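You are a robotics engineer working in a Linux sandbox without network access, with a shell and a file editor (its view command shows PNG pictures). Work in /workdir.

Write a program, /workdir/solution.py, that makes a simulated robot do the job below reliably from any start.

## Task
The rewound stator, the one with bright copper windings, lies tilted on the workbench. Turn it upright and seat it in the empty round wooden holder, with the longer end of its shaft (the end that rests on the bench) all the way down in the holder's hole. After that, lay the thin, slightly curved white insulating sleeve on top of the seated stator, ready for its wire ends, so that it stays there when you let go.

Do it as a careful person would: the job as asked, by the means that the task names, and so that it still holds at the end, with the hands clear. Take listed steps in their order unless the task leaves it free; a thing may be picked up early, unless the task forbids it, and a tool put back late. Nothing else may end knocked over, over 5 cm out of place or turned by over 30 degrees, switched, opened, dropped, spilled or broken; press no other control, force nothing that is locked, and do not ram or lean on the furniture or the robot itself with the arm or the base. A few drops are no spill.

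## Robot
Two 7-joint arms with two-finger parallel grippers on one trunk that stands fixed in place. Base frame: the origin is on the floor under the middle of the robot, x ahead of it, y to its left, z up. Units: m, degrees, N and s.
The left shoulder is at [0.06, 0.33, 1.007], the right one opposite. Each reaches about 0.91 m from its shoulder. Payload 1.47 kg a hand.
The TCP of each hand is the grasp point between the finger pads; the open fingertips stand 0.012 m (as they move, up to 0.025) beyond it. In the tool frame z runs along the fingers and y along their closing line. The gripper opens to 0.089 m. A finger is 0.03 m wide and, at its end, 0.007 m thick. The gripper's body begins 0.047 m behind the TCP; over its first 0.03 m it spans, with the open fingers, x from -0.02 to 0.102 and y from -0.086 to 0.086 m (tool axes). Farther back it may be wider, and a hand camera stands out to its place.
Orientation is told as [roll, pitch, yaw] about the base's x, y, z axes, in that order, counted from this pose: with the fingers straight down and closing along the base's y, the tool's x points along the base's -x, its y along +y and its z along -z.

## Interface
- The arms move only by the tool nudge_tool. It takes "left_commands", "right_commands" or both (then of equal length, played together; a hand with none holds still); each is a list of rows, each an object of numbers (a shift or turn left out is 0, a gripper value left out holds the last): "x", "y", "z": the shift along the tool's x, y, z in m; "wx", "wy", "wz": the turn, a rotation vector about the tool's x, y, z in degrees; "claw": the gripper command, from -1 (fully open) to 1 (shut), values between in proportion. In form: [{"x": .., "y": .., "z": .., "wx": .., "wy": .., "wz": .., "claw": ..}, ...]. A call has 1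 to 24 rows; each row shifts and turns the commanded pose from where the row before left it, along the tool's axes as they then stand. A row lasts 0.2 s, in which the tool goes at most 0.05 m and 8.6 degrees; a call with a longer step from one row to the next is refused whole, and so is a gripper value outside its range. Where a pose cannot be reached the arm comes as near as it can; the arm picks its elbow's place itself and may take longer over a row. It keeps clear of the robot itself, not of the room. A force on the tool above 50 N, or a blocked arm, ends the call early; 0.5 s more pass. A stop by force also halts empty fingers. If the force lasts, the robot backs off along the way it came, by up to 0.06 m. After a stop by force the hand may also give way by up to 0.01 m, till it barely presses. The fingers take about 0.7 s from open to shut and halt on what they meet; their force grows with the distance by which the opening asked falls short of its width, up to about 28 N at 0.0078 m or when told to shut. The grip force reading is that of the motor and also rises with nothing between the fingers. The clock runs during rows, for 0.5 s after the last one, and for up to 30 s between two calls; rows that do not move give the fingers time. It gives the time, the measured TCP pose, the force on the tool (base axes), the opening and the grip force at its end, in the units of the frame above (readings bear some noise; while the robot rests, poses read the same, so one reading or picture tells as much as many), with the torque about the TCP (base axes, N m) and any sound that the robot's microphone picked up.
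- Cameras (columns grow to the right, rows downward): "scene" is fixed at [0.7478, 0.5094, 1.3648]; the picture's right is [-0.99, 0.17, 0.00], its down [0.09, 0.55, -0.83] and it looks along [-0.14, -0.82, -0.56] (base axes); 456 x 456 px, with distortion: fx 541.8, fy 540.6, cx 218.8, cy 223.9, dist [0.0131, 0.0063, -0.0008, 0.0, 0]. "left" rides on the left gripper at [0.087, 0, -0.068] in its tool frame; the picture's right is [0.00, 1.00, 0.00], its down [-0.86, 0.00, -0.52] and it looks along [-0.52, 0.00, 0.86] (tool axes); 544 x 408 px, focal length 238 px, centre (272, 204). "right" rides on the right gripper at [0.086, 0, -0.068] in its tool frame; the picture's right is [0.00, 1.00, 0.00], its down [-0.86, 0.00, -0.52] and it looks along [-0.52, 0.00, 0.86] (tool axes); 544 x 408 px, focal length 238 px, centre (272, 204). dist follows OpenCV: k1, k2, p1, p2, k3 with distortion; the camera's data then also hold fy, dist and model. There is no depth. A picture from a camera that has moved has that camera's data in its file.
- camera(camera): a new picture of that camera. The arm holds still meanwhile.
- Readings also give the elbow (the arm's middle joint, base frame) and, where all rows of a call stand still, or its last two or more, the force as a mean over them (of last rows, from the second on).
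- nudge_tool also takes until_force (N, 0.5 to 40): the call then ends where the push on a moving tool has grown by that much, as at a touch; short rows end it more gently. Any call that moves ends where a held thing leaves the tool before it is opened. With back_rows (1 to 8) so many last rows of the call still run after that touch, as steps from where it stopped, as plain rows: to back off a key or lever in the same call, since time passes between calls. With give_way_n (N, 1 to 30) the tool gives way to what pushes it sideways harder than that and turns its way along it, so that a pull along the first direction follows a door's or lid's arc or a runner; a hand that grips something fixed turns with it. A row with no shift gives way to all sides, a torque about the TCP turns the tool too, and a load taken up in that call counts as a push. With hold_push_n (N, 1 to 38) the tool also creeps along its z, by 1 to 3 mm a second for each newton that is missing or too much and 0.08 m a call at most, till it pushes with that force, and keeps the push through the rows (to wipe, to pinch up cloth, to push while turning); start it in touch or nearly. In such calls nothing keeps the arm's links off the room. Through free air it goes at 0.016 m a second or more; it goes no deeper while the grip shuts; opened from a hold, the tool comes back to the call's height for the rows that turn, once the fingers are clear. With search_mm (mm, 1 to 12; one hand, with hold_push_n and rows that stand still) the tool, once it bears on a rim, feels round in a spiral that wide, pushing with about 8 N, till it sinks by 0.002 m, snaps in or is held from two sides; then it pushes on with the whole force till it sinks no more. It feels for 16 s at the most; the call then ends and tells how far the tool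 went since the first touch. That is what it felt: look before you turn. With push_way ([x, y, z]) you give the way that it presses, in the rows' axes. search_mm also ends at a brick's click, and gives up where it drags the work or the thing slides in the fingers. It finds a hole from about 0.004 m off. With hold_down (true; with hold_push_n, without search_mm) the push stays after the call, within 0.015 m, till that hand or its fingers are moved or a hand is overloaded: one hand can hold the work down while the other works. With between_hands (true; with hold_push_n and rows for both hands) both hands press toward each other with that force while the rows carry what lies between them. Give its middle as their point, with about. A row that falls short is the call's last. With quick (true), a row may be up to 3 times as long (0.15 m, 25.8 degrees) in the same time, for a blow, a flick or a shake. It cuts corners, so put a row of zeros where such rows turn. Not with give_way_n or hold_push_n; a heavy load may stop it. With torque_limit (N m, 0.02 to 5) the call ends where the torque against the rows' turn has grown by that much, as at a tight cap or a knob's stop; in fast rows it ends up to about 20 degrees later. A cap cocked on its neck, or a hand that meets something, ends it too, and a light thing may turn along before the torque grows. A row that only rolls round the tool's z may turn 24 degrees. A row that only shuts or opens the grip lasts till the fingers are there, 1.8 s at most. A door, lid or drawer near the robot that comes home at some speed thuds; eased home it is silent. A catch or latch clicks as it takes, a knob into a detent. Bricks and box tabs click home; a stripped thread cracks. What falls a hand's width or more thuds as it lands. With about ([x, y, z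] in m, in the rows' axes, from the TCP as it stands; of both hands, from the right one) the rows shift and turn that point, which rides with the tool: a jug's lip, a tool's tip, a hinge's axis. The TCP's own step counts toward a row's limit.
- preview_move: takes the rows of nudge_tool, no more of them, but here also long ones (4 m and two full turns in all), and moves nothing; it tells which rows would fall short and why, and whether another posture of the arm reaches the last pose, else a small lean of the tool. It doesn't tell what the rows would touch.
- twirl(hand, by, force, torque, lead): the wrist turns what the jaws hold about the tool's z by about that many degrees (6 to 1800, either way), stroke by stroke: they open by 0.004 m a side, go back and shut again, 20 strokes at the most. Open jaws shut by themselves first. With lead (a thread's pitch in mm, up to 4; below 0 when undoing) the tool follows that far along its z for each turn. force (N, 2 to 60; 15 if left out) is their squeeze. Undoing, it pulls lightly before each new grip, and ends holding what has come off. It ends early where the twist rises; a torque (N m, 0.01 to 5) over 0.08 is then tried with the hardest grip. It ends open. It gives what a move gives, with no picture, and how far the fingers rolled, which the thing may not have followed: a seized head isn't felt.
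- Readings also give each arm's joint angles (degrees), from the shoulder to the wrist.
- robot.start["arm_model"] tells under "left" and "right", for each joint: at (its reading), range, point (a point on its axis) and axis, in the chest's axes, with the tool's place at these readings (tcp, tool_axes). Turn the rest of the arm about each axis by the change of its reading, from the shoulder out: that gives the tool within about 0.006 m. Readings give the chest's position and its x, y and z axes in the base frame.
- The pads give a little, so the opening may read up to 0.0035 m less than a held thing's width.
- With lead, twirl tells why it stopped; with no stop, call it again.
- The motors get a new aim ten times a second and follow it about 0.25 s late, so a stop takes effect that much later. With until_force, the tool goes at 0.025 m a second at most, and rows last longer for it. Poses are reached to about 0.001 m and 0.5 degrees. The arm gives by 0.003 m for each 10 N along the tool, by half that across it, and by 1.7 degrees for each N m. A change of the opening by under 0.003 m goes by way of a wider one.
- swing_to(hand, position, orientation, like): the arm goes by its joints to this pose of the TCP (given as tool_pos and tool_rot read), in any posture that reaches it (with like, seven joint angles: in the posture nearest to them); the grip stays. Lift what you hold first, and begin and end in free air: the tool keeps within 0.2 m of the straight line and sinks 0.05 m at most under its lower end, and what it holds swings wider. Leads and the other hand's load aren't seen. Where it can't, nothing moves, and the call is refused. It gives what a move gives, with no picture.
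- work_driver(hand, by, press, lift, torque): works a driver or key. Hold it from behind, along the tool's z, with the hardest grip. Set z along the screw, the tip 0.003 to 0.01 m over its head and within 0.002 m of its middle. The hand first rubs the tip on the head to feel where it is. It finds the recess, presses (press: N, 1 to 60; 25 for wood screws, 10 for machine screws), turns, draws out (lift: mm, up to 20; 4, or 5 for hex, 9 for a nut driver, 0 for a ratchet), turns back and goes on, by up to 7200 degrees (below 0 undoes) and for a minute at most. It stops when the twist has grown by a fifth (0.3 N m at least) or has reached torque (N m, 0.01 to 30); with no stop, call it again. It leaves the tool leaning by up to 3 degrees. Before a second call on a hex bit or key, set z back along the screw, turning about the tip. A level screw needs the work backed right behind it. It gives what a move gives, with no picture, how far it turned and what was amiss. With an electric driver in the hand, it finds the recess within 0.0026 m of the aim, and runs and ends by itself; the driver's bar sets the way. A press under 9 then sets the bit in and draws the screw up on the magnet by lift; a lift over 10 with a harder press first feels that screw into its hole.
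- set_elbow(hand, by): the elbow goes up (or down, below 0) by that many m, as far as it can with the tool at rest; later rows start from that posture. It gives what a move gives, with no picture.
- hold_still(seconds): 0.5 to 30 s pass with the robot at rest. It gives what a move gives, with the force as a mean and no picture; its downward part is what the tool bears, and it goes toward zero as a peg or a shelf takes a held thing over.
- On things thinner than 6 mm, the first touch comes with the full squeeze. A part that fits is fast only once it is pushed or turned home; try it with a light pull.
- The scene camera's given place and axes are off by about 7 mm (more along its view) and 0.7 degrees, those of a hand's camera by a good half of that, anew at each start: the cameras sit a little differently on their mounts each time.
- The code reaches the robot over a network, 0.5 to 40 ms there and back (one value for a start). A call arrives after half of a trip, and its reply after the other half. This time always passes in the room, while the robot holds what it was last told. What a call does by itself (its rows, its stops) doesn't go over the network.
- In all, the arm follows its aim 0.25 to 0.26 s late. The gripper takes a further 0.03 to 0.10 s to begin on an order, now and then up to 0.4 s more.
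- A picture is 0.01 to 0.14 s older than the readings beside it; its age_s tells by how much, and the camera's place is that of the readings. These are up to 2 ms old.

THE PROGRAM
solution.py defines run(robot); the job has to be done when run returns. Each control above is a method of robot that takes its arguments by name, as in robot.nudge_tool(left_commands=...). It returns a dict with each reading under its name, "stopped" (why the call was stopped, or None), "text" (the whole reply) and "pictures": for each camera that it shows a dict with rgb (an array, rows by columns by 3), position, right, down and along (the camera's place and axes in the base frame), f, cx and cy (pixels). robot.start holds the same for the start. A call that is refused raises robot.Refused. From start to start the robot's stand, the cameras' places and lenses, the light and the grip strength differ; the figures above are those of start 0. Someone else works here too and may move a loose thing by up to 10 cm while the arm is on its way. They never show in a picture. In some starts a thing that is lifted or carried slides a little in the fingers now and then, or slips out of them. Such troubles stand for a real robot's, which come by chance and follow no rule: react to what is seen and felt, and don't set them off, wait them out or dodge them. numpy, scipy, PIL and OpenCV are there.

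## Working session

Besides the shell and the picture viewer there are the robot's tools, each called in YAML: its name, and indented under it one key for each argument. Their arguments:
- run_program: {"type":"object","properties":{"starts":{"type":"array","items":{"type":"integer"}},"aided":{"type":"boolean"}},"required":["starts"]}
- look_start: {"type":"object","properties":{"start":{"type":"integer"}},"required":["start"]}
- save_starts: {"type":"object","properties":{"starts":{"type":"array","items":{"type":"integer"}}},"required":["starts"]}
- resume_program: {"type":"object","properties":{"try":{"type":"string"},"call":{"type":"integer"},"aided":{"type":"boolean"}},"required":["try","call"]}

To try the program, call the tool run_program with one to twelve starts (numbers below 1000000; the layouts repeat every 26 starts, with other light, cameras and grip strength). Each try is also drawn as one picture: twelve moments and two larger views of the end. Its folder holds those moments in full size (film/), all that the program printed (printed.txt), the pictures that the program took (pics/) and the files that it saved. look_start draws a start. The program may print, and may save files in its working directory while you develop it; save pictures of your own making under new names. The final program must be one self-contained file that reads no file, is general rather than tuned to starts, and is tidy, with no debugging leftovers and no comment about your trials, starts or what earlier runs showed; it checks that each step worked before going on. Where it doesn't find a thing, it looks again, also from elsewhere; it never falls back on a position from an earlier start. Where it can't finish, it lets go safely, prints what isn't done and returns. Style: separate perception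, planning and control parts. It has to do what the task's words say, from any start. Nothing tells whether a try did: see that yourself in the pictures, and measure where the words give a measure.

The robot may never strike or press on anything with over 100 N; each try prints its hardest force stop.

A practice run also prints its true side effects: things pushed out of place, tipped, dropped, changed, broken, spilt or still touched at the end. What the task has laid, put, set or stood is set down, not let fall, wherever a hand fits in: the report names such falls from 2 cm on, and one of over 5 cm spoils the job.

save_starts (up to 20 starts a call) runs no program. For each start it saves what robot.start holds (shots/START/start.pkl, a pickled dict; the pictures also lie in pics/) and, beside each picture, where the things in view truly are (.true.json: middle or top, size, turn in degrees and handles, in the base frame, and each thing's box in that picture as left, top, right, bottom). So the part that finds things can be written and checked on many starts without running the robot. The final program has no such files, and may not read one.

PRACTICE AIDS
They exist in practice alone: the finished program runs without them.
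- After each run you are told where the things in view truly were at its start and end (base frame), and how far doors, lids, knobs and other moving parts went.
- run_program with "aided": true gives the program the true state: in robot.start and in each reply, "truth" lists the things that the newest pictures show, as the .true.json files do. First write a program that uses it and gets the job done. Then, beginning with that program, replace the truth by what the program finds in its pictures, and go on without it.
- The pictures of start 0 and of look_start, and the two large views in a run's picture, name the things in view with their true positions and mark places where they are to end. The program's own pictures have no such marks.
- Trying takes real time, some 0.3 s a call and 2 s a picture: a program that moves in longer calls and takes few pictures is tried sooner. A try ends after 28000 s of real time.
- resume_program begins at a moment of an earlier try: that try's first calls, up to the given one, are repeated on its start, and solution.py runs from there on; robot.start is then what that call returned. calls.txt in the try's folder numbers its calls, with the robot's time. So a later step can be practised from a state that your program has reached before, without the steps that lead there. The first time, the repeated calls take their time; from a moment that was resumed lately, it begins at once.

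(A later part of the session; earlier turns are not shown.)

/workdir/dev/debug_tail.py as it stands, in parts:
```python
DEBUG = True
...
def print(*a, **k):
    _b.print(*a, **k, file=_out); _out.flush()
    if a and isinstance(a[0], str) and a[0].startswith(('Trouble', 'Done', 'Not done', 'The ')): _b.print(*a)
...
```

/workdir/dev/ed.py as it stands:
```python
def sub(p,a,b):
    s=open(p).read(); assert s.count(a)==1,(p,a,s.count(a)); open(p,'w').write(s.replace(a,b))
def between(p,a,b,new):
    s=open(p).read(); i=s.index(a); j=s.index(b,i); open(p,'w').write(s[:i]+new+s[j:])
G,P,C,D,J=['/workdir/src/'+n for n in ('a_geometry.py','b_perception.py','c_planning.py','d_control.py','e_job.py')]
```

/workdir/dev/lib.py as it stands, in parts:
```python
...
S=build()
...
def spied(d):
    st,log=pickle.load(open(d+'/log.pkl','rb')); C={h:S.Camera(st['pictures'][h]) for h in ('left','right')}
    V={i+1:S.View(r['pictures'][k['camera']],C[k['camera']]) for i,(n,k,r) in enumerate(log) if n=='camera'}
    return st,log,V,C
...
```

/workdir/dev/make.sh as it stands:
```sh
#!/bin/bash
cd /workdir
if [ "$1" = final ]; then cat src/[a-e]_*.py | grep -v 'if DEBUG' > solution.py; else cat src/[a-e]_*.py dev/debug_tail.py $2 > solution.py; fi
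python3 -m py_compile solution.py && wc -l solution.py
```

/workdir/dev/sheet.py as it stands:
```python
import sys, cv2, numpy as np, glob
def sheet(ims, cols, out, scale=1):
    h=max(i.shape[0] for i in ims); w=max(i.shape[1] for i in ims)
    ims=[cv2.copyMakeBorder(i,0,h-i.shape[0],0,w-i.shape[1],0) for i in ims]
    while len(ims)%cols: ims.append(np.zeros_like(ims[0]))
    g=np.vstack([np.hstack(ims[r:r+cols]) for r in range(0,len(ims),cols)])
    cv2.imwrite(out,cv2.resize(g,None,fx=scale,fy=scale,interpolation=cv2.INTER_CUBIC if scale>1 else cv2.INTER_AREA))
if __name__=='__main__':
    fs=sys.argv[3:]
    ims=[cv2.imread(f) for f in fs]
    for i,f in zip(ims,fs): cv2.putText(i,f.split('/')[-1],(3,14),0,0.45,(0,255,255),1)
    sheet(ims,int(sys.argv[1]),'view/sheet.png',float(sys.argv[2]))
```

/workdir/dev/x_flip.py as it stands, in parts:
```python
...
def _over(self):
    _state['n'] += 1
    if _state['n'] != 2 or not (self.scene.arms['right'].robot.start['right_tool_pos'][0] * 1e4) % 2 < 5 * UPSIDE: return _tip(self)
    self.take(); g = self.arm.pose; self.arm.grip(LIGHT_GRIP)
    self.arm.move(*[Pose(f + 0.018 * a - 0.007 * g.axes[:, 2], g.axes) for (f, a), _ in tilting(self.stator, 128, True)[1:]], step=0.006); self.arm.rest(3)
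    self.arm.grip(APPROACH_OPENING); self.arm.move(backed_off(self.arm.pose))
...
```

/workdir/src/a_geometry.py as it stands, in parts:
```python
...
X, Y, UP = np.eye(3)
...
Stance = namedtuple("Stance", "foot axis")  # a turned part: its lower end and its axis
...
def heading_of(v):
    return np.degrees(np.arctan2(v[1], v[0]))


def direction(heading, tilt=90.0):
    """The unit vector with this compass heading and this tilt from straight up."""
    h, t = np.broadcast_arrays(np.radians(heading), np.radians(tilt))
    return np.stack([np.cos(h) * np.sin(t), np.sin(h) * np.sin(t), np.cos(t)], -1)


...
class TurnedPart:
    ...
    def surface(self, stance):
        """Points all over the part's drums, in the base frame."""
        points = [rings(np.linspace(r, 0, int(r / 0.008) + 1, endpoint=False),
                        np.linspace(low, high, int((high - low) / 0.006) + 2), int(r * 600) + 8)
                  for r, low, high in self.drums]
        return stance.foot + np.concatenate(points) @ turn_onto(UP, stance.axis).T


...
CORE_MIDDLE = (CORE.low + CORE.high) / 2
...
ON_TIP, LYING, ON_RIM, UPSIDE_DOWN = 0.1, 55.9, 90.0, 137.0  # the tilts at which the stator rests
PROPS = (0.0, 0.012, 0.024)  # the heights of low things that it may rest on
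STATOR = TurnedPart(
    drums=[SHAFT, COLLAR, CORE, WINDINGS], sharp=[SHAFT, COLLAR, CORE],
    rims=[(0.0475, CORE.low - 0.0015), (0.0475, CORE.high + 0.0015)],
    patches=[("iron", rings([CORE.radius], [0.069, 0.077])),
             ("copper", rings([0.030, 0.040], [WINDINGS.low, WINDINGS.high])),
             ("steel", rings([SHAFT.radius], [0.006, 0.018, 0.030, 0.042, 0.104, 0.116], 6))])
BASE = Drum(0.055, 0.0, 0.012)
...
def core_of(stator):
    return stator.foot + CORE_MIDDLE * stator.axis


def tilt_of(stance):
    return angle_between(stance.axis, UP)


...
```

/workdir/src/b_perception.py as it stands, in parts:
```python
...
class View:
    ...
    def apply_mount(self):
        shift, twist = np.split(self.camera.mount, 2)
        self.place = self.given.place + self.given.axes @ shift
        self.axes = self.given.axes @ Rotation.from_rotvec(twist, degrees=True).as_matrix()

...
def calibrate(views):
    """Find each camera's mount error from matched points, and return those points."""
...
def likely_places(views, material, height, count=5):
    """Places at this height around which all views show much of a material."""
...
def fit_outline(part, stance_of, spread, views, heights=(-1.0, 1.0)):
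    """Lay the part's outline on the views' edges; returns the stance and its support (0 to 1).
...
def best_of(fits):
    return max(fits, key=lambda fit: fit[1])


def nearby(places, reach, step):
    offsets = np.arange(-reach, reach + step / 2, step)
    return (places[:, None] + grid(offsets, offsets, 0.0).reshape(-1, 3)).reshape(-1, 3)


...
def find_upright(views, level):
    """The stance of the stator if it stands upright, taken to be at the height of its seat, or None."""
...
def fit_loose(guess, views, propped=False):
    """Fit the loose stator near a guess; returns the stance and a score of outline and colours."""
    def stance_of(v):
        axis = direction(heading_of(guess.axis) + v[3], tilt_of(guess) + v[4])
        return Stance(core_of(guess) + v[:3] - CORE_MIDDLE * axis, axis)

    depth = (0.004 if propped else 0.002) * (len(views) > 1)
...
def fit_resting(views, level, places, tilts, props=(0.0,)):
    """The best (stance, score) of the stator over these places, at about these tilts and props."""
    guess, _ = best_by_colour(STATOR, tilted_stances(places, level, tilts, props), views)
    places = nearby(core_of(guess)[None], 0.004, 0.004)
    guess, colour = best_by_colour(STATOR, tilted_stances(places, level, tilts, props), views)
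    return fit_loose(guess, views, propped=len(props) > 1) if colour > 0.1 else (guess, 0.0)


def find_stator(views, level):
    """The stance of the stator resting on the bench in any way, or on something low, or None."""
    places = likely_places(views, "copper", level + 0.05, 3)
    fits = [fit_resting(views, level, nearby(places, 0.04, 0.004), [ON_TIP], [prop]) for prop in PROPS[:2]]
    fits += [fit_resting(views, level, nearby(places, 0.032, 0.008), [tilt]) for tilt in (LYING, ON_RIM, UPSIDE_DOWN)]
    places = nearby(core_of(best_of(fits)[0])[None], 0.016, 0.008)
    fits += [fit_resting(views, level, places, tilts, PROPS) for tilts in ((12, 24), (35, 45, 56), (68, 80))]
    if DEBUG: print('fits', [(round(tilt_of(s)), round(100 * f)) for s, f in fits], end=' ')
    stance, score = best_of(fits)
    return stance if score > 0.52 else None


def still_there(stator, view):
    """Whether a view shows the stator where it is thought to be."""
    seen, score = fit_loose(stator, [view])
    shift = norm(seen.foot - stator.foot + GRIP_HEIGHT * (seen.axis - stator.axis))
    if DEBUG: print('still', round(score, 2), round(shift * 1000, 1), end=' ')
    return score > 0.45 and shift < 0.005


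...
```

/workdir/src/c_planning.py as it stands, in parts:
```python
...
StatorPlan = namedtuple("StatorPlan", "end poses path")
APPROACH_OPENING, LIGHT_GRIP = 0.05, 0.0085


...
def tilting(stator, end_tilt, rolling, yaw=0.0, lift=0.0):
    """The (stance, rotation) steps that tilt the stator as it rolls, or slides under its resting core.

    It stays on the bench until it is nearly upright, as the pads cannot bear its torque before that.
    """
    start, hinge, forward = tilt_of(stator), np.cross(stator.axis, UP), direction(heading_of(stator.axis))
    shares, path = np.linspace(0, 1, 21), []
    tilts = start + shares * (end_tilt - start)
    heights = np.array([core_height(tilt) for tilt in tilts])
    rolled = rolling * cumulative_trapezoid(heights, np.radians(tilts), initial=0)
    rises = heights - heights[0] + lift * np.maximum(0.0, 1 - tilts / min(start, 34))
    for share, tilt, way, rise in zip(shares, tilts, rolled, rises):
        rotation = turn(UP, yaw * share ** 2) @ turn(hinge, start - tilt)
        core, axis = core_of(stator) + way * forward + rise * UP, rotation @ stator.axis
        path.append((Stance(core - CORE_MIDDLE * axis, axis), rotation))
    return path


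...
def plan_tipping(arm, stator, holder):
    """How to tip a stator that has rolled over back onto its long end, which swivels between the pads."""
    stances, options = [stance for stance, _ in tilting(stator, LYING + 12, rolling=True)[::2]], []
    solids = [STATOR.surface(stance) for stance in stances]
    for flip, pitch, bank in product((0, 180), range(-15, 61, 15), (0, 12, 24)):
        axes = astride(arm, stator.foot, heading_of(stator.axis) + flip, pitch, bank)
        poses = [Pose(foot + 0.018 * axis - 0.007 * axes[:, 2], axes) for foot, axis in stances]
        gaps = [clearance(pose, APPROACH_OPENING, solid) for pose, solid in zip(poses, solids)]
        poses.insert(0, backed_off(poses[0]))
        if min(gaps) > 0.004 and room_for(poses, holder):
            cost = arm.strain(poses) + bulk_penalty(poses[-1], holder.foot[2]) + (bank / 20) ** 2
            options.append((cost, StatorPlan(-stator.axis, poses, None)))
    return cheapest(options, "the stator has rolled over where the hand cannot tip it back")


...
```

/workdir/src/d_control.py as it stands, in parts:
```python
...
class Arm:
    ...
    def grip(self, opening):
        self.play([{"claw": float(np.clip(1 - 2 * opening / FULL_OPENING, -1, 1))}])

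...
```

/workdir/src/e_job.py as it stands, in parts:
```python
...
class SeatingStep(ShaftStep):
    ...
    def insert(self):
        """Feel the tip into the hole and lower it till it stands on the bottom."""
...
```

run_program:
  starts: [2]
  aided: true

```text
start 2: the program ran to its end; ended at 1176 s after 549 calls; force stops 0; side effects: stator on the floor; picture: runs/024_start2/film.png
truly, at the start (base frame, m): rewound stator middle [0.718, -0.234, 0.799], turned 98.0 degrees; right stator holder hole top [0.725, -0.11, 0.766], turned -90.0 degrees; curved glass sleeve middle [0.689, -0.001, 0.762]; paper press lever middle [0.756, 0.15, 0.813], turned to -0.0 degrees (shut 0.0, open 31.0); slot paper middle [0.712, 0.151, 0.76], turned -2.0 degrees; green screwdriver middle [0.739, -0.378, 0.768], turned 43.0 degrees; slot paper middle [0.741, 0.058, 0.76], turned -122.0 degrees; combination pliers middle [0.738, -0.425, 0.768], turned -98.0 degrees; wooden stator holder middle [0.725, -0.11, 0.785], turned -90.0 degrees; slot paper middle [0.772, 0.094, 0.76], turned -102.0 degrees; slot paper middle [0.776, 0.089, 0.761], turned -102.0 degrees; slot paper press middle [0.791, 0.157, 0.793], turned -90.0 degrees; taped mixer shell middle [0.73, 0.301, 0.805], turned -90.0 degrees; combination pliers handle middle [0.751, -0.451, 0.768], turned to -0.0 degrees (shut -1.0, open 28.0); steel screw middle [0.784, -0.026, 0.762], turned 154.0 degrees; small rubber foot middle [0.791, -0.021, 0.764], turned -90.0 degrees
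truly, at the end (base frame, m): rewound stator middle [0.765, -0.264, 0.039], turned 24.0 degrees; right stator holder hole top [0.725, -0.11, 0.766], turned -90.0 degrees; curved glass sleeve middle [0.689, -0.001, 0.762]; taped mixer shell middle [0.73, 0.301, 0.805], turned -90.0 degrees; green screwdriver middle [0.739, -0.378, 0.768], turned 43.0 degrees; combination pliers middle [0.738, -0.425, 0.768], turned -98.0 degrees; combination pliers handle middle [0.751, -0.451, 0.768], turned to -0.0 degrees (shut -1.0, open 28.0); paper press lever middle [0.756, 0.15, 0.813], turned to -0.0 degrees (shut 0.0, open 31.0); red wire stripper middle [0.759, 0.22, 0.765], turned -142.0 degrees; red screwdriver middle [0.822, -0.398, 0.773], turned 55.0 degrees; slot paper middle [0.712, 0.151, 0.76], turned -2.0 degrees
truly, parts that move: paper press lever turns from 0 (shut) to 31 (open) degrees: -0 at the start, -0 to -0 on the way, -0 at the end; combination pliers handle turns from -1 (shut) to 28 (open) degrees: -0 at the start, -0 to -0 on the way, -0 at the end; grey motor shaft turns from 0 (shut) to 360 (open) degrees: 0.1 at the start, 0.1 to 0.1 on the way, 0.1 at the end; red wire stripper handle turns from 10 (shut) to -14 (open) degrees: 0 at the start, 0 to 0 on the way, 0 at the end; fan stand spindle turns from 0 (shut) to 360 (open) degrees: -0 at the start, -0 to -0 on the way, -0 at the end; speed switch stem turns from 0 (shut) to 135 (open) degrees: 0 at the start, 0 to 0 on the way, 0 at the end; cream motor shaft turns from 0 (shut) to 360 (open) degrees: -0 at the start, -0 to -0 on the way, -0 at the end
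Trouble: put on rim on purpose.
Trouble: the stator lies where the hand cannot take it.
Trouble: the stator is nowhere to be seen.
Trouble: the stator is nowhere to be seen.
Trouble: the stator is nowhere to be seen.
Trouble: the stator is nowhere to be seen.
Trouble: the stator is nowhere to be seen.
Trouble: the stator is nowhere to be seen.
Trouble: the stator is nowhere to be seen.
Not done: the stator is not seated, and the sleeve is not laid on it.
```

```bash
cd /workdir; sed -n 36,200p runs/024_start2/out.txt | sed -E 's/\[[-0-9, ]{20,}\] w/w/' | grep -E 'fits|still|Trouble|stopped|w 0.01|w 0.00|held' | cut -c1-300 | head -50
```

```text
# 47 119.1 nudge r 1 [764, -228, 838] w 0.0114 Fz 0.0 
# 48 120.4 nudge r 1 [764, -228, 838] w 0.0114 Fz -0.4 
# 49 125.9 nudge r 24 [730, -267, 837] w 0.0108 Fz 1.1 
# 50 131.4 nudge r 24 [717, -308, 818] w 0.0108 Fz 0.2 
# 51 135.4 nudge r 17 [767, -267, 818] w 0.0108 Fz 5.6 
# 52 136.5 nudge r 3 [767, -267, 818] w 0.0108 Fz 5.2 
Trouble: put on rim on purpose.
# 73 camera right fits [(0, 36), (0, 40), (56, 44), (90, 66), (137, 41), (26, 34), (56, 40), (88, 68)] stator [709.3, -258.9, 810.6] -5.9231 88.2996 TRUE [0.71, -0.258, 0.81] yaw 84.0 tilt 90 err [-0.7 -0.9  0.6]
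# 85 camera right still 0.73 0.7 # 86 199.8 nudge r 1 [635, -252, 863] w 0.05 Fz 0.5 
# 89 204.9 nudge r 1 [663, -254, 815] w 0.0113 Fz -0.2 
# 90 206.2 nudge r 1 [663, -254, 815] w 0.0116 Fz -0.9 
# 91 210.9 nudge r 21 [708, -258, 846] w 0.0114 Fz 0.8 
# 92 212.0 nudge r 3 [708, -258, 846] w 0.0114 Fz 1.4 
# 107 camera right fits [(0, 45), (0, 42), (56, 67), (90, 47), (137, 80), (18, 46), (51, 68), (66, 56)] stator [727.9, -263.8, 809.8] -7.6381 137.0 TRUE [0.728, -0.263, 0.809] yaw 63.0 tilt 137 err [-0.1 -0.8  0.8]
Trouble: the stator lies where the hand cannot take it.
# 125 camera right fits [(0, 45), (0, 41), (56, 67), (90, 45), (137, 79), (7, 39), (48, 67), (65, 59)] stator [727.9, -263.6, 810.0] -7.7048 137.0 TRUE [0.728, -0.263, 0.809] yaw 63.0 tilt 137 err [-0.1 -0.6  1. ]
# 137 camera right still 0.79 0.3 # 138 303.6 nudge r 1 [668, -258, 896] w 0.0501 Fz -0.1 
# 141 308.8 nudge r 1 [695, -259, 847] w 0.0116 Fz 1.5 
# 142 310.0 nudge r 1 [695, -259, 847] w 0.0116 Fz 0.1 
# 143 314.7 nudge r 21 [623, -249, 796] w 0.0113 Fz -0.3 
# 158 camera right fits [(0, 35), (0, 34), (56, 33), (90, 57), (137, 45), (19, 50), (54, 47), (87, 40)] # 159 351.1 nudge r 3 [685, -270, 949] w 0.0887 Fz 0.3 
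# 166 camera right fits [(0, 36), (0, 34), (56, 46), (90, 40), (137, 47), (25, 35), (50, 41), (74, 38)] fits [(0, 38), (0, 35), (56, 66), (90, 41), (137, 46), (25, 35), (56, 62), (57, 62)] # 167 389.7 nudge r 2 [588, -398, 949] w 0.0887 Fz 0.4 
# 178 camera right fits [(0, 43), (0, 34), (56, 46), (90, 41), (137, 44), (20, 35), (28, 51), (82, 52)] # 179 417.1 nudge r 2 [679, -243, 951] w 0.0887 Fz 0.0 
# 190 camera right fits [(0, 34), (0, 33), (56, 44), (90, 36), (137, 38), (25, 33), (60, 39), (83, 38)] # 191 446.0 nudge r 2 [681, 148, 950] w 0.0887 Fz -0.3 
# 210 camera right fits [(0, 38), (0, 37), (56, 45), (90, 47), (137, 43), (24, 38), (57, 42), (83, 44)] # 211 489.9 swing r 0 [520, -361, 1100] w 0.0887 Fz 0.3 
# 226 camera right fits [(0, 42), (0, 32), (56, 42), (90, 37), (137, 43), (21, 38), (46, 35), (59, 41)] Trouble: the stator is nowhere to be seen.
```

```bash
cd /workdir; python3 - <<'E'
import sys; sys.path.insert(0,'dev')
from ed import *
between(C,'def plan_tipping','    for flip, pitch, bank','''def plan_tipping(arm, stator, holder):
    """How to tip a stator that has rolled over back onto its long end, which swivels between the pads.

    The tip must end no nearer to the bench's front edge than the holder's base is.
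    """
    stances, options = [stance for stance, _ in tilting(stator, LYING + 12, rolling=True)[::2]], []
    inwards = max(0.0, holder.foot[0] - BASE.radius - stances[-1].foot[0]) * X
    stances = [Stance(foot + share ** 2 * inwards, axis) for share, (foot, axis) in zip(np.linspace(0, 1, 11), stances)]
    solids = [STATOR.surface(stance) for stance in stances]
''')
E
dev/make.sh x dev/x_flip.py
```

```text
1642 solution.py
```

run_program:
  starts: [2]
  aided: true

```text
start 2: the program ran to its end; ended at 614 s after 342 calls; force stops 0; side effects: none; picture: runs/025_start2/film.png
truly, at the start (base frame, m): rewound stator middle [0.718, -0.234, 0.799], turned 98.0 degrees; right stator holder hole top [0.725, -0.11, 0.766], turned -90.0 degrees; curved glass sleeve middle [0.689, -0.001, 0.762]; paper press lever middle [0.756, 0.15, 0.813], turned to -0.0 degrees (shut 0.0, open 31.0); slot paper middle [0.712, 0.151, 0.76], turned -2.0 degrees; green screwdriver middle [0.739, -0.378, 0.768], turned 43.0 degrees; slot paper middle [0.741, 0.058, 0.76], turned -122.0 degrees; combination pliers middle [0.738, -0.425, 0.768], turned -98.0 degrees; wooden stator holder middle [0.725, -0.11, 0.785], turned -90.0 degrees; slot paper middle [0.772, 0.094, 0.76], turned -102.0 degrees; slot paper middle [0.776, 0.089, 0.761], turned -102.0 degrees; slot paper press middle [0.791, 0.157, 0.793], turned -90.0 degrees; taped mixer shell middle [0.73, 0.301, 0.805], turned -90.0 degrees; combination pliers handle middle [0.751, -0.451, 0.768], turned to -0.0 degrees (shut -1.0, open 28.0); steel screw middle [0.784, -0.026, 0.762], turned 154.0 degrees; small rubber foot middle [0.791, -0.021, 0.764], turned -90.0 degrees
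truly, at the end (base frame, m): rewound stator middle [0.724, -0.11, 0.847], turned 98.0 degrees; right stator holder hole top [0.725, -0.11, 0.766], turned -90.0 degrees; curved glass sleeve middle [0.689, -0.001, 0.762]; taped mixer shell middle [0.73, 0.301, 0.805], turned -90.0 degrees; green screwdriver middle [0.739, -0.378, 0.768], turned 43.0 degrees; combination pliers middle [0.738, -0.425, 0.768], turned -98.0 degrees; combination pliers handle middle [0.751, -0.451, 0.768], turned to -0.0 degrees (shut -1.0, open 28.0); paper press lever middle [0.756, 0.15, 0.813], turned to -0.0 degrees (shut 0.0, open 31.0); red screwdriver middle [0.822, -0.398, 0.773], turned 55.0 degrees; red wire stripper middle [0.759, 0.22, 0.765], turned -142.0 degrees; slot paper middle [0.712, 0.151, 0.76], turned -2.0 degrees
truly, parts that move: paper press lever turns from 0 (shut) to 31 (open) degrees: -0 at the start, -0 to -0 on the way, -0 at the end; combination pliers handle turns from -1 (shut) to 28 (open) degrees: -0 at the start, -0 to -0 on the way, -0 at the end; grey motor shaft turns from 0 (shut) to 360 (open) degrees: 0.1 at the start, 0.1 to 0.1 on the way, 0.1 at the end; red wire stripper handle turns from 10 (shut) to -14 (open) degrees: 0 at the start, 0 to 0 on the way, 0 at the end; fan stand spindle turns from 0 (shut) to 360 (open) degrees: -0 at the start, -0 to -0 on the way, -0 at the end; speed switch stem turns from 0 (shut) to 135 (open) degrees: 0 at the start, 0 to 0 on the way, 0 at the end
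Trouble: put on rim on purpose.
Trouble: the stator lies where the hand cannot take it.
Trouble: the shaft sticks in the hole.
Trouble: the stator lies where the hand cannot take it.
Done: the stator is seated and the sleeve lies on top of it.
```

```bash
cd /workdir; sed -n 36,200p runs/025_start2/out.txt | sed -E 's/\[[-0-9, ]{20,}\] w/w/' | grep -E 'fits|still|Trouble|stopped|w 0.01|w 0.00|held' | cut -c1-300 | head -40
```

```text
# 47 97.0 nudge r 1 [764, -227, 839] w 0.0117 Fz -0.2 
# 48 98.3 nudge r 1 [764, -227, 839] w 0.0117 Fz -0.1 
# 49 103.7 nudge r 24 [729, -267, 839] w 0.0112 Fz 0.6 
# 50 109.0 nudge r 24 [716, -308, 819] w 0.0112 Fz 0.8 
# 51 112.9 nudge r 17 [766, -266, 820] w 0.0112 Fz 4.6 
# 52 114.0 nudge r 3 [767, -266, 820] w 0.0112 Fz 5.2 
Trouble: put on rim on purpose.
# 73 camera right fits [(0, 37), (0, 34), (56, 47), (90, 67), (137, 42), (20, 33), (69, 40), (88, 67)] stator [708.7, -257.4, 810.6] -5.8915 88.4395 TRUE [0.71, -0.257, 0.81] yaw 84.0 tilt 90 err [-1.3 -0.4  0.6]
# 85 camera right still 0.75 0.6 # 86 168.3 nudge r 1 [634, -250, 864] w 0.0499 Fz 0.7 
# 89 173.4 nudge r 1 [662, -252, 816] w 0.0114 Fz 0.4 
# 90 174.7 nudge r 1 [662, -252, 816] w 0.0118 Fz 0.6 
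# 91 179.4 nudge r 21 [708, -257, 846] w 0.0113 Fz 1.5 
# 92 180.5 nudge r 3 [708, -257, 846] w 0.0113 Fz 1.3 
# 107 camera right fits [(0, 44), (0, 44), (56, 69), (90, 46), (137, 79), (27, 42), (47, 71), (54, 67)] stator [730.7, -261.4, 809.0] -2.8092 137.0 TRUE [0.731, -0.261, 0.809] yaw 67.0 tilt 137 err [-0.3 -0.4  0. ]
Trouble: the stator lies where the hand cannot take it.
# 125 camera right fits [(0, 41), (0, 40), (56, 67), (90, 51), (137, 66), (20, 49), (48, 68), (68, 57)] stator [748.6, -262.9, 791.9] 176.5489 47.6993 TRUE [0.731, -0.261, 0.809] yaw 67.0 tilt 137 err [ 17.6  -1.9 -17.1]
# 142 camera right still 0.71 1.7 # 143 268.1 nudge r 1 [652, -256, 863] w 0.0499 Fz -0.1 
# 146 273.4 nudge r 1 [699, -260, 835] w 0.0114 Fz -0.5 
# 147 278.1 nudge r 21 [738, -262, 882] w 0.0113 Fz -8.7 
# 148 278.8 nudge r 1 [738, -263, 883] w 0.0113 Fz -7.6 
held 0.51 0.46 hold [-47.2, -0.0, 113.9] [460.8, -0.0, -887.5] tip [-6.2, -162.3, 1.4] axis [235.9, 119.6, 964.4]
# 150 284.6 nudge r 22 [715, -116, 951] w 0.0113 Fz -7.4 
# 151 285.3 nudge r 1 [715, -116, 951] w 0.0113 Fz -8.7 
held 0.46 0.43 hold [-45.8, 0.0, 113.6] [439.3, -0.0, -898.4] tip [0.2, -0.5, 68.9] axis [-16.5, -11.6, 999.8]
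# 153 287.4 nudge r 3 [717, -115, 938] w 0.0113 Fz -8.3 
# 154 288.1 nudge r 1 [716, -115, 938] w 0.0113 Fz -8.1 
held 0.47 0.41 hold [-46.2, 0.0, 114.9] [440.2, -0.0, -897.9] tip [0.4, 0.1, 54.5] axis [-3.5, -0.0, 1000.0]
# 156 291.6 nudge r 10 [717, -114, 926] w 0.0113 Fz -7.5 
# 157 293.8 nudge r 16 [717, -114, 911] w 0.0113 Fz -3.9 stopped in row 9 (right hand): the force on the tool changed by as muc
# 158 294.6 nudge r 1 [717, -114, 911] w 0.0113 Fz -4.4 
held 0.52 0.49 hold [-45.0, -0.0, 114.5] [423.0, -0.0, -906.1] tip [1.7, 0.9, 28.4] axis [-19.1, -7.8, 999.8]
# 160 297.0 nudge r 12 [718, -114, 911] w 0.0113 Fz -4.8 stopped in row 5 (right hand): the force on the tool changed by as muc
# 161 297.7 nudge r 1 [717, -114, 911] w 0.0113 Fz -5.4 
held 0.51 0.5 hold [-43.9, -0.0, 115.3] [412.3, -0.0, -911.1] tip [2.7, 1.1, 28.2] axis [-27.2, -10.1, 999.6]
# 163 300.5 nudge r 12 [720, -113, 911] w 0.0113 Fz -3.5 stopped in row 8 (right hand): the force on the tool changed by as muc
# 164 301.2 nudge r 1 [720, -113, 911] w 0.0113 Fz -4.9 
held 0.49 0.42 hold [-49.7, 0.0, 113.4] [463.0, 0.0, -886.4] tip [2.1, 0.3, 27.4] axis [5.4, 7.9, 1000.0]
# 166 306.4 nudge r 18 [733, -266, 951] w 0.0113 Fz -8.1 
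# 167 313.3 nudge r 24 [698, -260, 841] w 0.0113 Fz -0.9 
# 168 314.4 nudge r 3 [696, -260, 831] w 0.0113 Fz 1.8 
```

```bash
cd /workdir; sed -n '/^# 168 /,$p' runs/025_start2/out.txt | sed -E 's/\[[-0-9, ]{20,}\] w/w/' | grep -E 'fits|still|Trouble|stopped|held|seated|under|bottom' | cut -c1-300 | head -60
```

```text
Trouble: the shaft sticks in the hole.
# 181 camera right seated 0.35 0.42 stands [-14.4, -147.2, 0.0]
# 186 camera left under 0.33 8.9 # 187 340.6 nudge l 2 [622, -122, 950] w 0.0889 Fz -0.2 
# 200 camera right fits [(0, 44), (0, 37), (56, 65), (90, 45), (137, 75), (11, 41), (60, 60), (57, 59)] stator [730.1, -266.5, 809.7] 2.9831 137.0 TRUE [0.731, -0.266, 0.809] yaw 73.0 tilt 137 err [-0.9 -0.5  0.7]
# 213 camera right still 0.77 0.1 # 214 389.4 nudge r 1 [670, -269, 895] w 0.0499 Fz 1.0 
# 218 398.8 nudge r 21 [670, -273, 810] w 0.0084 Fz -1.2 stopped in row 18 (right hand): the held thing left the tool; the comm
# 233 camera right fits [(0, 45), (0, 40), (56, 66), (90, 45), (137, 75), (28, 47), (60, 58), (77, 53)] stator [725.3, -267.9, 809.7] 2.924 137.0 TRUE [0.726, -0.268, 0.809] yaw 73.0 tilt 137 err [-0.7  0.1  0.7]
Trouble: the stator lies where the hand cannot take it.
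# 240 camera right seated 0.33 0.42 stands [-14.3, -148.1, 0.0]
# 245 camera left under 0.34 6.9 # 246 445.6 nudge l 2 [624, -119, 949] w 0.0889 Fz -0.4 
# 259 camera right fits [(0, 44), (0, 40), (56, 65), (90, 46), (137, 76), (12, 43), (48, 67), (75, 55)] stator [725.9, -267.9, 809.5] 3.396 137.0 TRUE [0.726, -0.268, 0.809] yaw 73.0 tilt 137 err [-0.1  0.1  0.5]
# 271 camera right still 0.81 0.5 # 272 491.1 nudge r 1 [665, -271, 895] w 0.0496 Fz 0.1 
# 276 500.1 nudge r 21 [667, -273, 807] w 0.0081 Fz -0.4 stopped in row 18 (right hand): the held thing left the tool; the comm
# 291 camera right fits [(0, 41), (0, 41), (56, 68), (90, 51), (137, 67), (33, 37), (50, 62), (85, 47)] stator [742.1, -267.2, 789.5] -176.7594 55.9 TRUE [0.72, -0.268, 0.809] yaw 74.0 tilt 137 err [ 22.1   0.8 -19.5]
# 300 camera right still 0.66 2.3 # 301 550.9 nudge r 1 [637, -274, 847] w 0.0497 Fz -1.0 
held 0.49 0.46 hold [-36.9, 0.0, 136.7] [306.9, 0.0, -951.7] tip [-1.5, -162.3, -12.8] axis [93.6, 53.3, 994.2]
held 0.48 0.42 hold [-40.6, 0.0, 135.2] [353.6, 0.0, -935.4] tip [-2.8, -1.4, 68.5] axis [47.7, 18.2, 998.7]
held 0.48 0.42 hold [-40.3, 0.0, 135.8] [351.0, -0.0, -936.4] tip [-0.3, 0.4, 56.4] axis [-2.3, 2.5, 1000.0]
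# 320 584.3 nudge r 16 [715, -115, 906] w 0.0114 Fz -4.3 stopped in row 16 (right hand): the force on the tool changed by as mu
bottom True -0.0018
# 332 camera right seated 0.4 0.48 stands [-0.3, -0.7, 0.0]
# 337 camera left under 0.62 2.0 gap -5.0 [0.52, 0.52, 0.38, 0.38, 0.36] Done: the stator is seated and the sleeve lies on top of it.
```

```bash
cd /workdir; cat > dev/t21.py <<'E'
from lib import *
import re,sys
from multiprocessing import Pool
S.DEBUG=False
def mirror(s): return S.Stance(S.core_of(s)+.073*s.axis,-s.axis)
def endsup(s,vs):
    return S.fit_outline(S.STATOR,lambda v:S.Stance(s.foot+v,s.axis),[.0005]*3,vs,(0,.022))[1]
def groups(d):
    st,log,V,C=spied(d); S.calibrate(list(V.values())[:10])
    for v in V.values(): v.apply_mount()
    txt=open(d+'/out.txt').read(); R=[k for k in V if log[k-1][1]['camera']=='right']
    for m in re.finditer(r'# (\d+) camera right fits (.*) stator \[(.*)\] (\S+) (\S+) TRUE (.*)',txt):
        k=int(m[1]); ks=[j for j in R if j<=k][-3:]
        ax=S.direction(float(m[4]),float(m[5])); s=S.Stance(np.array(eval(m[3]))/1e3-.061*ax,ax)
        yield k,[V[j] for j in ks],s,m[6]
    for m in re.finditer(r'# (\d+) camera left under 0.[56]',txt):
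        k=int(m[1]); ks=[j for j in R if j<=k][-2:]
        s=S.find_upright([V[j] for j in ks],.76)
        yield k,[V[k]],s,'side'
        yield k,[V[k]]+[V[j] for j in ks],s,'side+top'
def one(d):
    return ''.join('%s %d tilt %d own %.2f mirror %.2f %s\n'%(d,k,S.tilt_of(s),endsup(s,vs),endsup(mirror(s),vs),t) for k,vs,s,t in groups(d))
if __name__=='__main__':
    with Pool(2) as p:
        for r in p.imap(one,sys.argv[1:]): print(r,end='')
E
OMP_NUM_THREADS=1 python3 dev/t21.py runs/02[0-5]_start*
```

```text
runs/020_start0 30 tilt 55 own 0.52 mirror 0.29 [0.768, -0.284, 0.799] yaw 98.0 tilt 56 err [0.2 1.  1.1]
runs/020_start0 83 tilt 0 own 0.26 mirror 0.07 side
runs/020_start0 83 tilt 0 own 0.26 mirror 0.38 side+top
runs/020_start1 30 tilt 55 own 0.51 mirror 0.34 [0.768, -0.234, 0.799] yaw 98.0 tilt 56 err [ 0.2 -0.1  1.3]
runs/020_start1 84 tilt 0 own 0.20 mirror 0.27 side
runs/020_start1 84 tilt 0 own 0.20 mirror 0.46 side+top
runs/021_start2 30 tilt 55 own 0.52 mirror 0.31 [0.718, -0.234, 0.799] yaw 98.0 tilt 56 err [0.2 0.5 1.1]
runs/021_start2 69 tilt 55 own 0.53 mirror 0.27 [0.712, -0.234, 0.799] yaw 98.0 tilt 56 err [-0.1 -0.4  0.9]
runs/021_start2 118 tilt 0 own 0.00 mirror 0.27 side
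runs/021_start2 118 tilt 0 own 0.00 mirror 0.47 side+top
runs/022_start2 30 tilt 55 own 0.54 mirror 0.31 [0.718, -0.234, 0.799] yaw 98.0 tilt 56 err [0.3 0.4 0.8]
runs/022_start2 70 tilt 55 own 0.49 mirror 0.32 [0.718, -0.233, 0.799] yaw 98.0 tilt 56 err [ 0.6 -0.6  0.8]
runs/022_start2 116 tilt 55 own 0.46 mirror 0.28 [0.735, -0.235, 0.799] yaw 104.0 tilt 56 err [-0.2  0.6  0.8]
runs/022_start2 173 tilt 0 own 0.00 mirror 0.38 [0.739, -0.233, 0.821] yaw 116.0 tilt 0 err [-1.4 -0.2  1.8]
runs/022_start2 223 tilt 0 own 0.00 mirror 0.19 side
runs/022_start2 223 tilt 0 own 0.00 mirror 0.44 side+top
runs/023_start2 30 tilt 55 own 0.53 mirror 0.29 [0.718, -0.234, 0.799] yaw 98.0 tilt 56 err [0.3 0.1 0.7]
runs/023_start2 71 tilt 55 own 0.54 mirror 0.25 [0.711, -0.232, 0.799] yaw 97.0 tilt 56 err [-0.2 -0.6  0.4]
runs/023_start2 131 tilt 0 own 0.00 mirror 0.27 side
runs/023_start2 131 tilt 0 own 0.00 mirror 0.47 side+top
runs/024_start2 30 tilt 55 own 0.53 mirror 0.26 [0.718, -0.234, 0.799] yaw 98.0 tilt 56 err [ 0.7 -0.4  0.7]
runs/024_start2 73 tilt 88 own 0.60 mirror 0.20 [0.71, -0.258, 0.81] yaw 84.0 tilt 90 err [-0.7 -0.9  0.6]
runs/024_start2 107 tilt 137 own 0.67 mirror 0.00 [0.728, -0.263, 0.809] yaw 63.0 tilt 137 err [-0.1 -0.8  0.8]
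runs/024_start2 125 tilt 137 own 0.69 mirror 0.00 [0.728, -0.263, 0.809] yaw 63.0 tilt 137 err [-0.1 -0.6  1. ]
runs/025_start2 30 tilt 55 own 0.53 mirror 0.28 [0.718, -0.234, 0.799] yaw 98.0 tilt 56 err [0.4 0.2 1. ]
runs/025_start2 73 tilt 88 own 0.60 mirror 0.21 [0.71, -0.257, 0.81] yaw 84.0 tilt 90 err [-1.3 -0.4  0.6]
runs/025_start2 107 tilt 137 own 0.66 mirror 0.00 [0.731, -0.261, 0.809] yaw 67.0 tilt 137 err [-0.3 -0.4  0. ]
runs/025_start2 125 tilt 47 own 0.00 mirror 0.44 [0.731, -0.261, 0.809] yaw 67.0 tilt 137 err [ 17.6  -1.9 -17.1]
runs/025_start2 200 tilt 137 own 0.64 mirror 0.00 [0.731, -0.266, 0.809] yaw 73.0 tilt 137 err [-0.9 -0.5  0.7]
runs/025_start2 233 tilt 137 own 0.61 mirror 0.00 [0.726, -0.268, 0.809] yaw 73.0 tilt 137 err [-0.7  0.1  0.7]
runs/025_start2 259 tilt 137 own 0.65 mirror 0.00 [0.726, -0.268, 0.809] yaw 73.0 tilt 137 err [-0.1  0.1  0.5]
runs/025_start2 291 tilt 55 own 0.00 mirror 0.46 [0.72, -0.268, 0.809] yaw 74.0 tilt 137 err [ 22.1   0.8 -19.5]
runs/025_start2 337 tilt 0 own 0.00 mirror 0.49 side
runs/025_start2 337 tilt 0 own 0.00 mirror 0.62 side+top
```

```bash
cd /workdir; python3 - <<'E'
import sys; sys.path.insert(0,'dev')
from ed import *
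between(P,'def find_stator','def still_there','''def right_way_round(stance, score, views):
    """The fitted stance or its reverse, which differs from it only by the extra length of the long end."""
    tilt = min((LYING, ON_RIM, UPSIDE_DOWN), key=lambda resting: abs(180 - tilt_of(stance) - resting))
    reverse = stator_at(core_of(stance), direction(heading_of(-stance.axis), tilt))
    fits = []
    for (foot, axis), score in ((stance, score), fit_loose(reverse, views, propped=True)):
        _, long_end = fit_outline(STATOR, lambda v: Stance(foot + v, axis), [0.0005] * 3, views, (0.0, 0.022))
        fits.append((Stance(foot, axis), score + 0.3 * max(0.3, long_end)))
    if DEBUG: print('way', [(round(tilt_of(s)), round(100 * f)) for s, f in fits], end=' ')
    return best_of(fits)[0]


def find_stator(views, level):
    """The stance of the stator resting on the bench in any way, or on something low, or None."""
    places = likely_places(views, "copper", level + 0.05, 3)
    fits = [fit_resting(views, level, nearby(places, 0.04, 0.004), [ON_TIP], [prop]) for prop in PROPS[:2]]
    fits += [fit_resting(views, level, nearby(places, 0.032, 0.008), [tilt]) for tilt in (LYING, ON_RIM, UPSIDE_DOWN)]
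    places = nearby(core_of(best_of(fits)[0])[None], 0.016, 0.008)
    fits += [fit_resting(views, level, places, tilts, PROPS) for tilts in ((12, 24), (35, 45, 56), (68, 80))]
    if DEBUG: print('fits', [(round(tilt_of(s)), round(100 * f)) for s, f in fits], end=' ')
    stance, score = best_of(fits)
    return right_way_round(stance, score, views) if score > 0.52 else None


''')
sub(P,'''        axis = direction(heading_of(guess.axis) + v[3], tilt_of(guess) + v[4])
        return Stance(core_of(guess) + v[:3] - CORE_MIDDLE * axis, axis)
''','''        return stator_at(core_of(guess) + v[:3], direction(heading_of(guess.axis) + v[3], tilt_of(guess) + v[4]))
''')
sub(G,'''def tilt_of(''','''def stator_at(core, axis):
    return Stance(core - CORE_MIDDLE * axis, axis)


def tilt_of(''')
sub(C,'''        core, axis = core_of(stator) + way * forward + rise * UP, rotation @ stator.axis
        path.append((Stance(core - CORE_MIDDLE * axis, axis), rotation))
''','''        path.append((stator_at(core_of(stator) + way * forward + rise * UP, rotation @ stator.axis), rotation))
''')
sub(J,"        self.arm.grip(LIGHT_GRIP)\n","")
sub(C,"APPROACH_OPENING, LIGHT_GRIP = 0.05, 0.0085\n","APPROACH_OPENING = 0.05\n")
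sub(C,"foot + 0.018 * axis - 0.007","foot + 0.024 * axis - 0.007")
sub('dev/x_flip.py',"; self.arm.grip(LIGHT_GRIP)","")
sub('dev/x_flip.py',"f + 0.018 * a","f + 0.024 * a")
E
cat > dev/t22.py <<'E'
from t21 import *
def one(d):
    import io,contextlib
    o=io.StringIO(); S.DEBUG=True
    with contextlib.redirect_stdout(o):
        for k,vs,s,t in groups(d):
            if t.startswith('side'): continue
            s=S.find_stator(vs,.76); c=np.array(eval(t[:t.index(']')+1]))
            print('\n    ',d,k,t[:t.index('err')],round(S.tilt_of(s)),(s.foot+.061*s.axis-c)*1e3)
    return o.getvalue()
if __name__=='__main__':
    with Pool(2) as p:
        for r in p.imap(one,sys.argv[1:]): print(r,end='')
E
OMP_NUM_THREADS=1 python3 dev/t22.py runs/025_start2 runs/022_start2 runs/020_start0| cut -c1-200
```

```text
fits [(0, 38), (0, 35), (56, 69), (90, 42), (137, 49), (27, 35), (56, 65), (60, 62)] way [(56, 85), (123, 69)] 
     runs/025_start2 30 [0.718, -0.234, 0.799] yaw 98.0 tilt 56  56 [0.08 0.07 0.81]
fits [(0, 37), (0, 34), (56, 40), (90, 67), (137, 43), (18, 39), (64, 36), (88, 67)] way [(88, 86), (91, 71)] 
     runs/025_start2 73 [0.71, -0.257, 0.81] yaw 84.0 tilt 90  88 [-1.21 -0.5   0.45]
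fits [(0, 44), (0, 43), (56, 69), (90, 46), (137, 79), (27, 42), (51, 68), (58, 60)] way [(137, 99), (47, 79)] 
     runs/025_start2 107 [0.731, -0.261, 0.809] yaw 67.0 tilt 137  137 [-0.44 -0.46  0.32]
fits [(0, 41), (0, 40), (56, 67), (90, 51), (137, 66), (28, 43), (48, 68), (78, 51)] way [(48, 77), (138, 91)] 
     runs/025_start2 125 [0.731, -0.261, 0.809] yaw 67.0 tilt 137  138 [-0.79 -0.86 -0.25]
fits [(0, 44), (0, 39), (56, 65), (90, 45), (137, 75), (9, 39), (60, 60), (63, 58)] way [(137, 94), (43, 75)] 
     runs/025_start2 200 [0.731, -0.266, 0.809] yaw 73.0 tilt 137  137 [-1.07 -0.51  0.75]
fits [(0, 41), (0, 40), (56, 67), (90, 45), (137, 75), (24, 46), (60, 59), (77, 54)] way [(137, 93), (52, 77)] 
     runs/025_start2 233 [0.726, -0.268, 0.809] yaw 73.0 tilt 137  137 [-0.78  0.02  0.64]
fits [(0, 44), (0, 40), (56, 67), (90, 46), (137, 68), (28, 48), (51, 69), (63, 56)] way [(51, 78), (138, 90)] 
     runs/025_start2 259 [0.726, -0.268, 0.809] yaw 73.0 tilt 137  138 [-0.38 -0.17  0.74]
fits [(0, 41), (0, 42), (56, 68), (90, 51), (137, 67), (22, 38), (54, 62), (80, 49)] way [(56, 77), (137, 89)] 
     runs/025_start2 291 [0.72, -0.268, 0.809] yaw 74.0 tilt 137  137 [-0.96 -0.87  0.5 ]
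seated 0.41 0.48 fits [(0, 40), (0, 35), (56, 70), (90, 46), (137, 45), (30, 37), (56, 65), (64, 55)] way [(56, 86), (122, 69)] 
     runs/022_start2 30 [0.718, -0.234, 0.799] yaw 98.0 tilt 56  56 [0.63 0.2  0.33]
fits [(0, 39), (0, 39), (56, 69), (90, 45), (137, 47), (25, 35), (56, 64), (65, 50)] way [(56, 84), (123, 68)] 
     runs/022_start2 70 [0.718, -0.233, 0.799] yaw 98.0 tilt 56  56 [ 0.58 -0.62  0.75]
fits [(0, 39), (0, 37), (56, 68), (90, 46), (137, 45), (24, 36), (57, 63), (58, 62)] way [(56, 81), (127, 67)] 
     runs/022_start2 116 [0.735, -0.235, 0.799] yaw 104.0 tilt 56  56 [-0.18  0.53  0.72]
fits [(0, 67), (0, 67), (56, 51), (90, 41), (137, 53), (9, 60), (31, 51), (78, 43)] way [(0, 76), (138, 62)] 
     runs/022_start2 173 [0.739, -0.233, 0.821] yaw 116.0 tilt 0  0 [-1.39 -0.02  1.68]
seated 0.43 0.48 fits [(0, 34), (0, 39), (56, 70), (90, 46), (137, 49), (27, 34), (56, 65), (63, 56)] way [(56, 86), (123, 69)] 
     runs/020_start0 30 [0.768, -0.284, 0.799] yaw 98.0 tilt 56  56 [0.08 1.32 0.88]
seated 0.45 0.48 
```

```bash
cd /workdir; dev/make.sh x dev/x_flip.py
```

```text
1655 solution.py
```

run_program:
  starts: [2]
  aided: true

```text
start 2: the program ran to its end; ended at 849 s after 475 calls; force stops 0; side effects: none; picture: runs/026_start2/film.png
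truly, at the start (base frame, m): rewound stator middle [0.718, -0.234, 0.799], turned 98.0 degrees; right stator holder hole top [0.725, -0.11, 0.766], turned -90.0 degrees; curved glass sleeve middle [0.689, -0.001, 0.762]; paper press lever middle [0.756, 0.15, 0.813], turned to -0.0 degrees (shut 0.0, open 31.0); slot paper middle [0.712, 0.151, 0.76], turned -2.0 degrees; green screwdriver middle [0.739, -0.378, 0.768], turned 43.0 degrees; slot paper middle [0.741, 0.058, 0.76], turned -122.0 degrees; combination pliers middle [0.738, -0.425, 0.768], turned -98.0 degrees; wooden stator holder middle [0.725, -0.11, 0.785], turned -90.0 degrees; slot paper middle [0.772, 0.094, 0.76], turned -102.0 degrees; slot paper middle [0.776, 0.089, 0.761], turned -102.0 degrees; slot paper press middle [0.791, 0.157, 0.793], turned -90.0 degrees; taped mixer shell middle [0.73, 0.301, 0.805], turned -90.0 degrees; combination pliers handle middle [0.751, -0.451, 0.768], turned to -0.0 degrees (shut -1.0, open 28.0); steel screw middle [0.784, -0.026, 0.762], turned 154.0 degrees; small rubber foot middle [0.791, -0.021, 0.764], turned -90.0 degrees
truly, at the end (base frame, m): rewound stator middle [0.69, -0.355, 0.809], turned 10.0 degrees; right stator holder hole top [0.725, -0.11, 0.766], turned -90.0 degrees; curved glass sleeve middle [0.689, -0.001, 0.762]; taped mixer shell middle [0.73, 0.301, 0.805], turned -90.0 degrees; green screwdriver middle [0.739, -0.378, 0.768], turned 43.0 degrees; combination pliers middle [0.738, -0.425, 0.768], turned -98.0 degrees; combination pliers handle middle [0.751, -0.451, 0.768], turned to -0.0 degrees (shut -1.0, open 28.0); paper press lever middle [0.756, 0.15, 0.813], turned to -0.0 degrees (shut 0.0, open 31.0); red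 screwdriver middle [0.822, -0.398, 0.773], turned 55.0 degrees; red wire stripper middle [0.759, 0.22, 0.765], turned -142.0 degrees; slot paper middle [0.712, 0.151, 0.76], turned -2.0 degrees
truly, parts that move: paper press lever turns from 0 (shut) to 31 (open) degrees: -0 at the start, -0 to -0 on the way, -0 at the end; combination pliers handle turns from -1 (shut) to 28 (open) degrees: -0 at the start, -0 to -0 on the way, -0 at the end; grey motor shaft turns from 0 (shut) to 360 (open) degrees: 0.1 at the start, 0.1 to 0.1 on the way, 0.1 at the end; red wire stripper handle turns from 10 (shut) to -14 (open) degrees: 0 at the start, 0 to 0 on the way, 0 at the end; fan stand spindle turns from 0 (shut) to 360 (open) degrees: -0 at the start, -0 to -0 on the way, -0 at the end; speed switch stem turns from 0 (shut) to 135 (open) degrees: 0 at the start, 0 to 0 on the way, 0 at the end
Trouble: put on rim on purpose.
Trouble: the stator lies where the hand cannot take it.
Trouble: the stator lies where the hand cannot take it.
Trouble: the stator lies where the hand cannot take it.
Trouble: the stator lies where the hand cannot take it.
Trouble: the stator lies where the hand cannot take it.
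Trouble: the stator lies where the hand cannot take it.
Trouble: the stator lies where the hand cannot take it.
Trouble: the stator lies where the hand cannot take it.
Not done: the stator is not seated, and the sleeve is not laid on it.
```

```bash
cd /workdir; sed -n 36,200p runs/026_start2/out.txt | sed -E 's/\[[-0-9, ]{20,}\] w/w/; s/fits .*way/way/' | grep -E 'way|still|Trouble|stopped|w 0.01|w 0.00|held' | cut -c1-300 | head -40
```

```text
# 45 96.8 nudge r 1 [764, -228, 840] w 0.0119 Fz 0.1 
# 46 98.0 nudge r 1 [764, -228, 840] w 0.0119 Fz 0.0 
# 47 103.4 nudge r 24 [730, -267, 840] w 0.0111 Fz 2.9 
# 48 108.7 nudge r 24 [718, -308, 819] w 0.0111 Fz 2.1 
# 49 112.6 nudge r 17 [768, -265, 820] w 0.0111 Fz 4.3 
# 50 113.8 nudge r 3 [768, -265, 820] w 0.0111 Fz 4.5 
Trouble: put on rim on purpose.
# 71 camera right way [(90, 88), (90, 73)] stator [710.5, -257.6, 809.4] -6.1789 89.8946 TRUE [0.711, -0.257, 0.81] yaw 84.0 tilt 90 err [-0.5 -0.6 -0.6]
# 83 camera right still 0.71 1.7 # 84 168.9 nudge r 1 [644, -249, 862] w 0.0498 Fz 0.3 
# 87 173.9 nudge r 1 [670, -253, 815] w 0.0111 Fz 0.1 
# 88 178.6 nudge r 21 [712, -259, 841] w 0.0115 Fz -2.6 
# 89 179.8 nudge r 3 [712, -259, 841] w 0.0115 Fz -3.2 
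# 104 camera right way [(137, 84), (50, 73)] stator [743.1, -268.4, 808.0] 11.9103 137.0 TRUE [0.742, -0.266, 0.809] yaw 69.0 tilt 137 err [ 1.1 -2.4 -1. ]
Trouble: the stator lies where the hand cannot take it.
# 130 camera right way [(137, 80), (56, 70)] stator [742.1, -268.9, 809.3] 10.6497 137.0 TRUE [0.742, -0.266, 0.809] yaw 69.0 tilt 137 err [ 0.1 -2.9  0.3]
# 142 camera right still 0.77 3.6 # 143 273.3 nudge r 1 [686, -281, 891] w 0.05 Fz 0.0 
# 145 277.7 nudge r 1 [715, -274, 843] w 0.0121 Fz 0.5 
# 146 281.1 nudge r 20 [686, -280, 839] w 0.0121 Fz 1.6 stopped in row 15 (right hand): the force on the tool changed by as mu
# 161 camera right way [(137, 94), (43, 80)] stator [741.1, -276.4, 809.6] 18.6389 137.0 TRUE [0.742, -0.276, 0.809] yaw 66.0 tilt 137 err [-0.9 -0.4  0.6]
Trouble: the stator lies where the hand cannot take it.
# 187 camera right way [(137, 95), (44, 79)] stator [741.5, -276.4, 809.2] 18.9385 137.0 TRUE [0.742, -0.276, 0.809] yaw 66.0 tilt 137 err [-0.5 -0.4  0.2]
# 199 camera right still 0.8 0.3 # 200 372.8 nudge r 1 [688, -294, 889] w 0.0498 Fz 0.3 
# 203 377.7 nudge r 1 [714, -286, 842] w 0.0117 Fz 0.1 
# 204 381.2 nudge r 20 [688, -298, 840] w 0.0117 Fz 0.8 stopped in row 15 (right hand): the force on the tool changed by as mu
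# 219 camera right way [(137, 93), (44, 78)] stator [734.4, -279.0, 809.2] 22.1808 137.0 TRUE [0.735, -0.278, 0.809] yaw 70.0 tilt 137 err [-0.6 -1.   0.2]
Trouble: the stator lies where the hand cannot take it.
```

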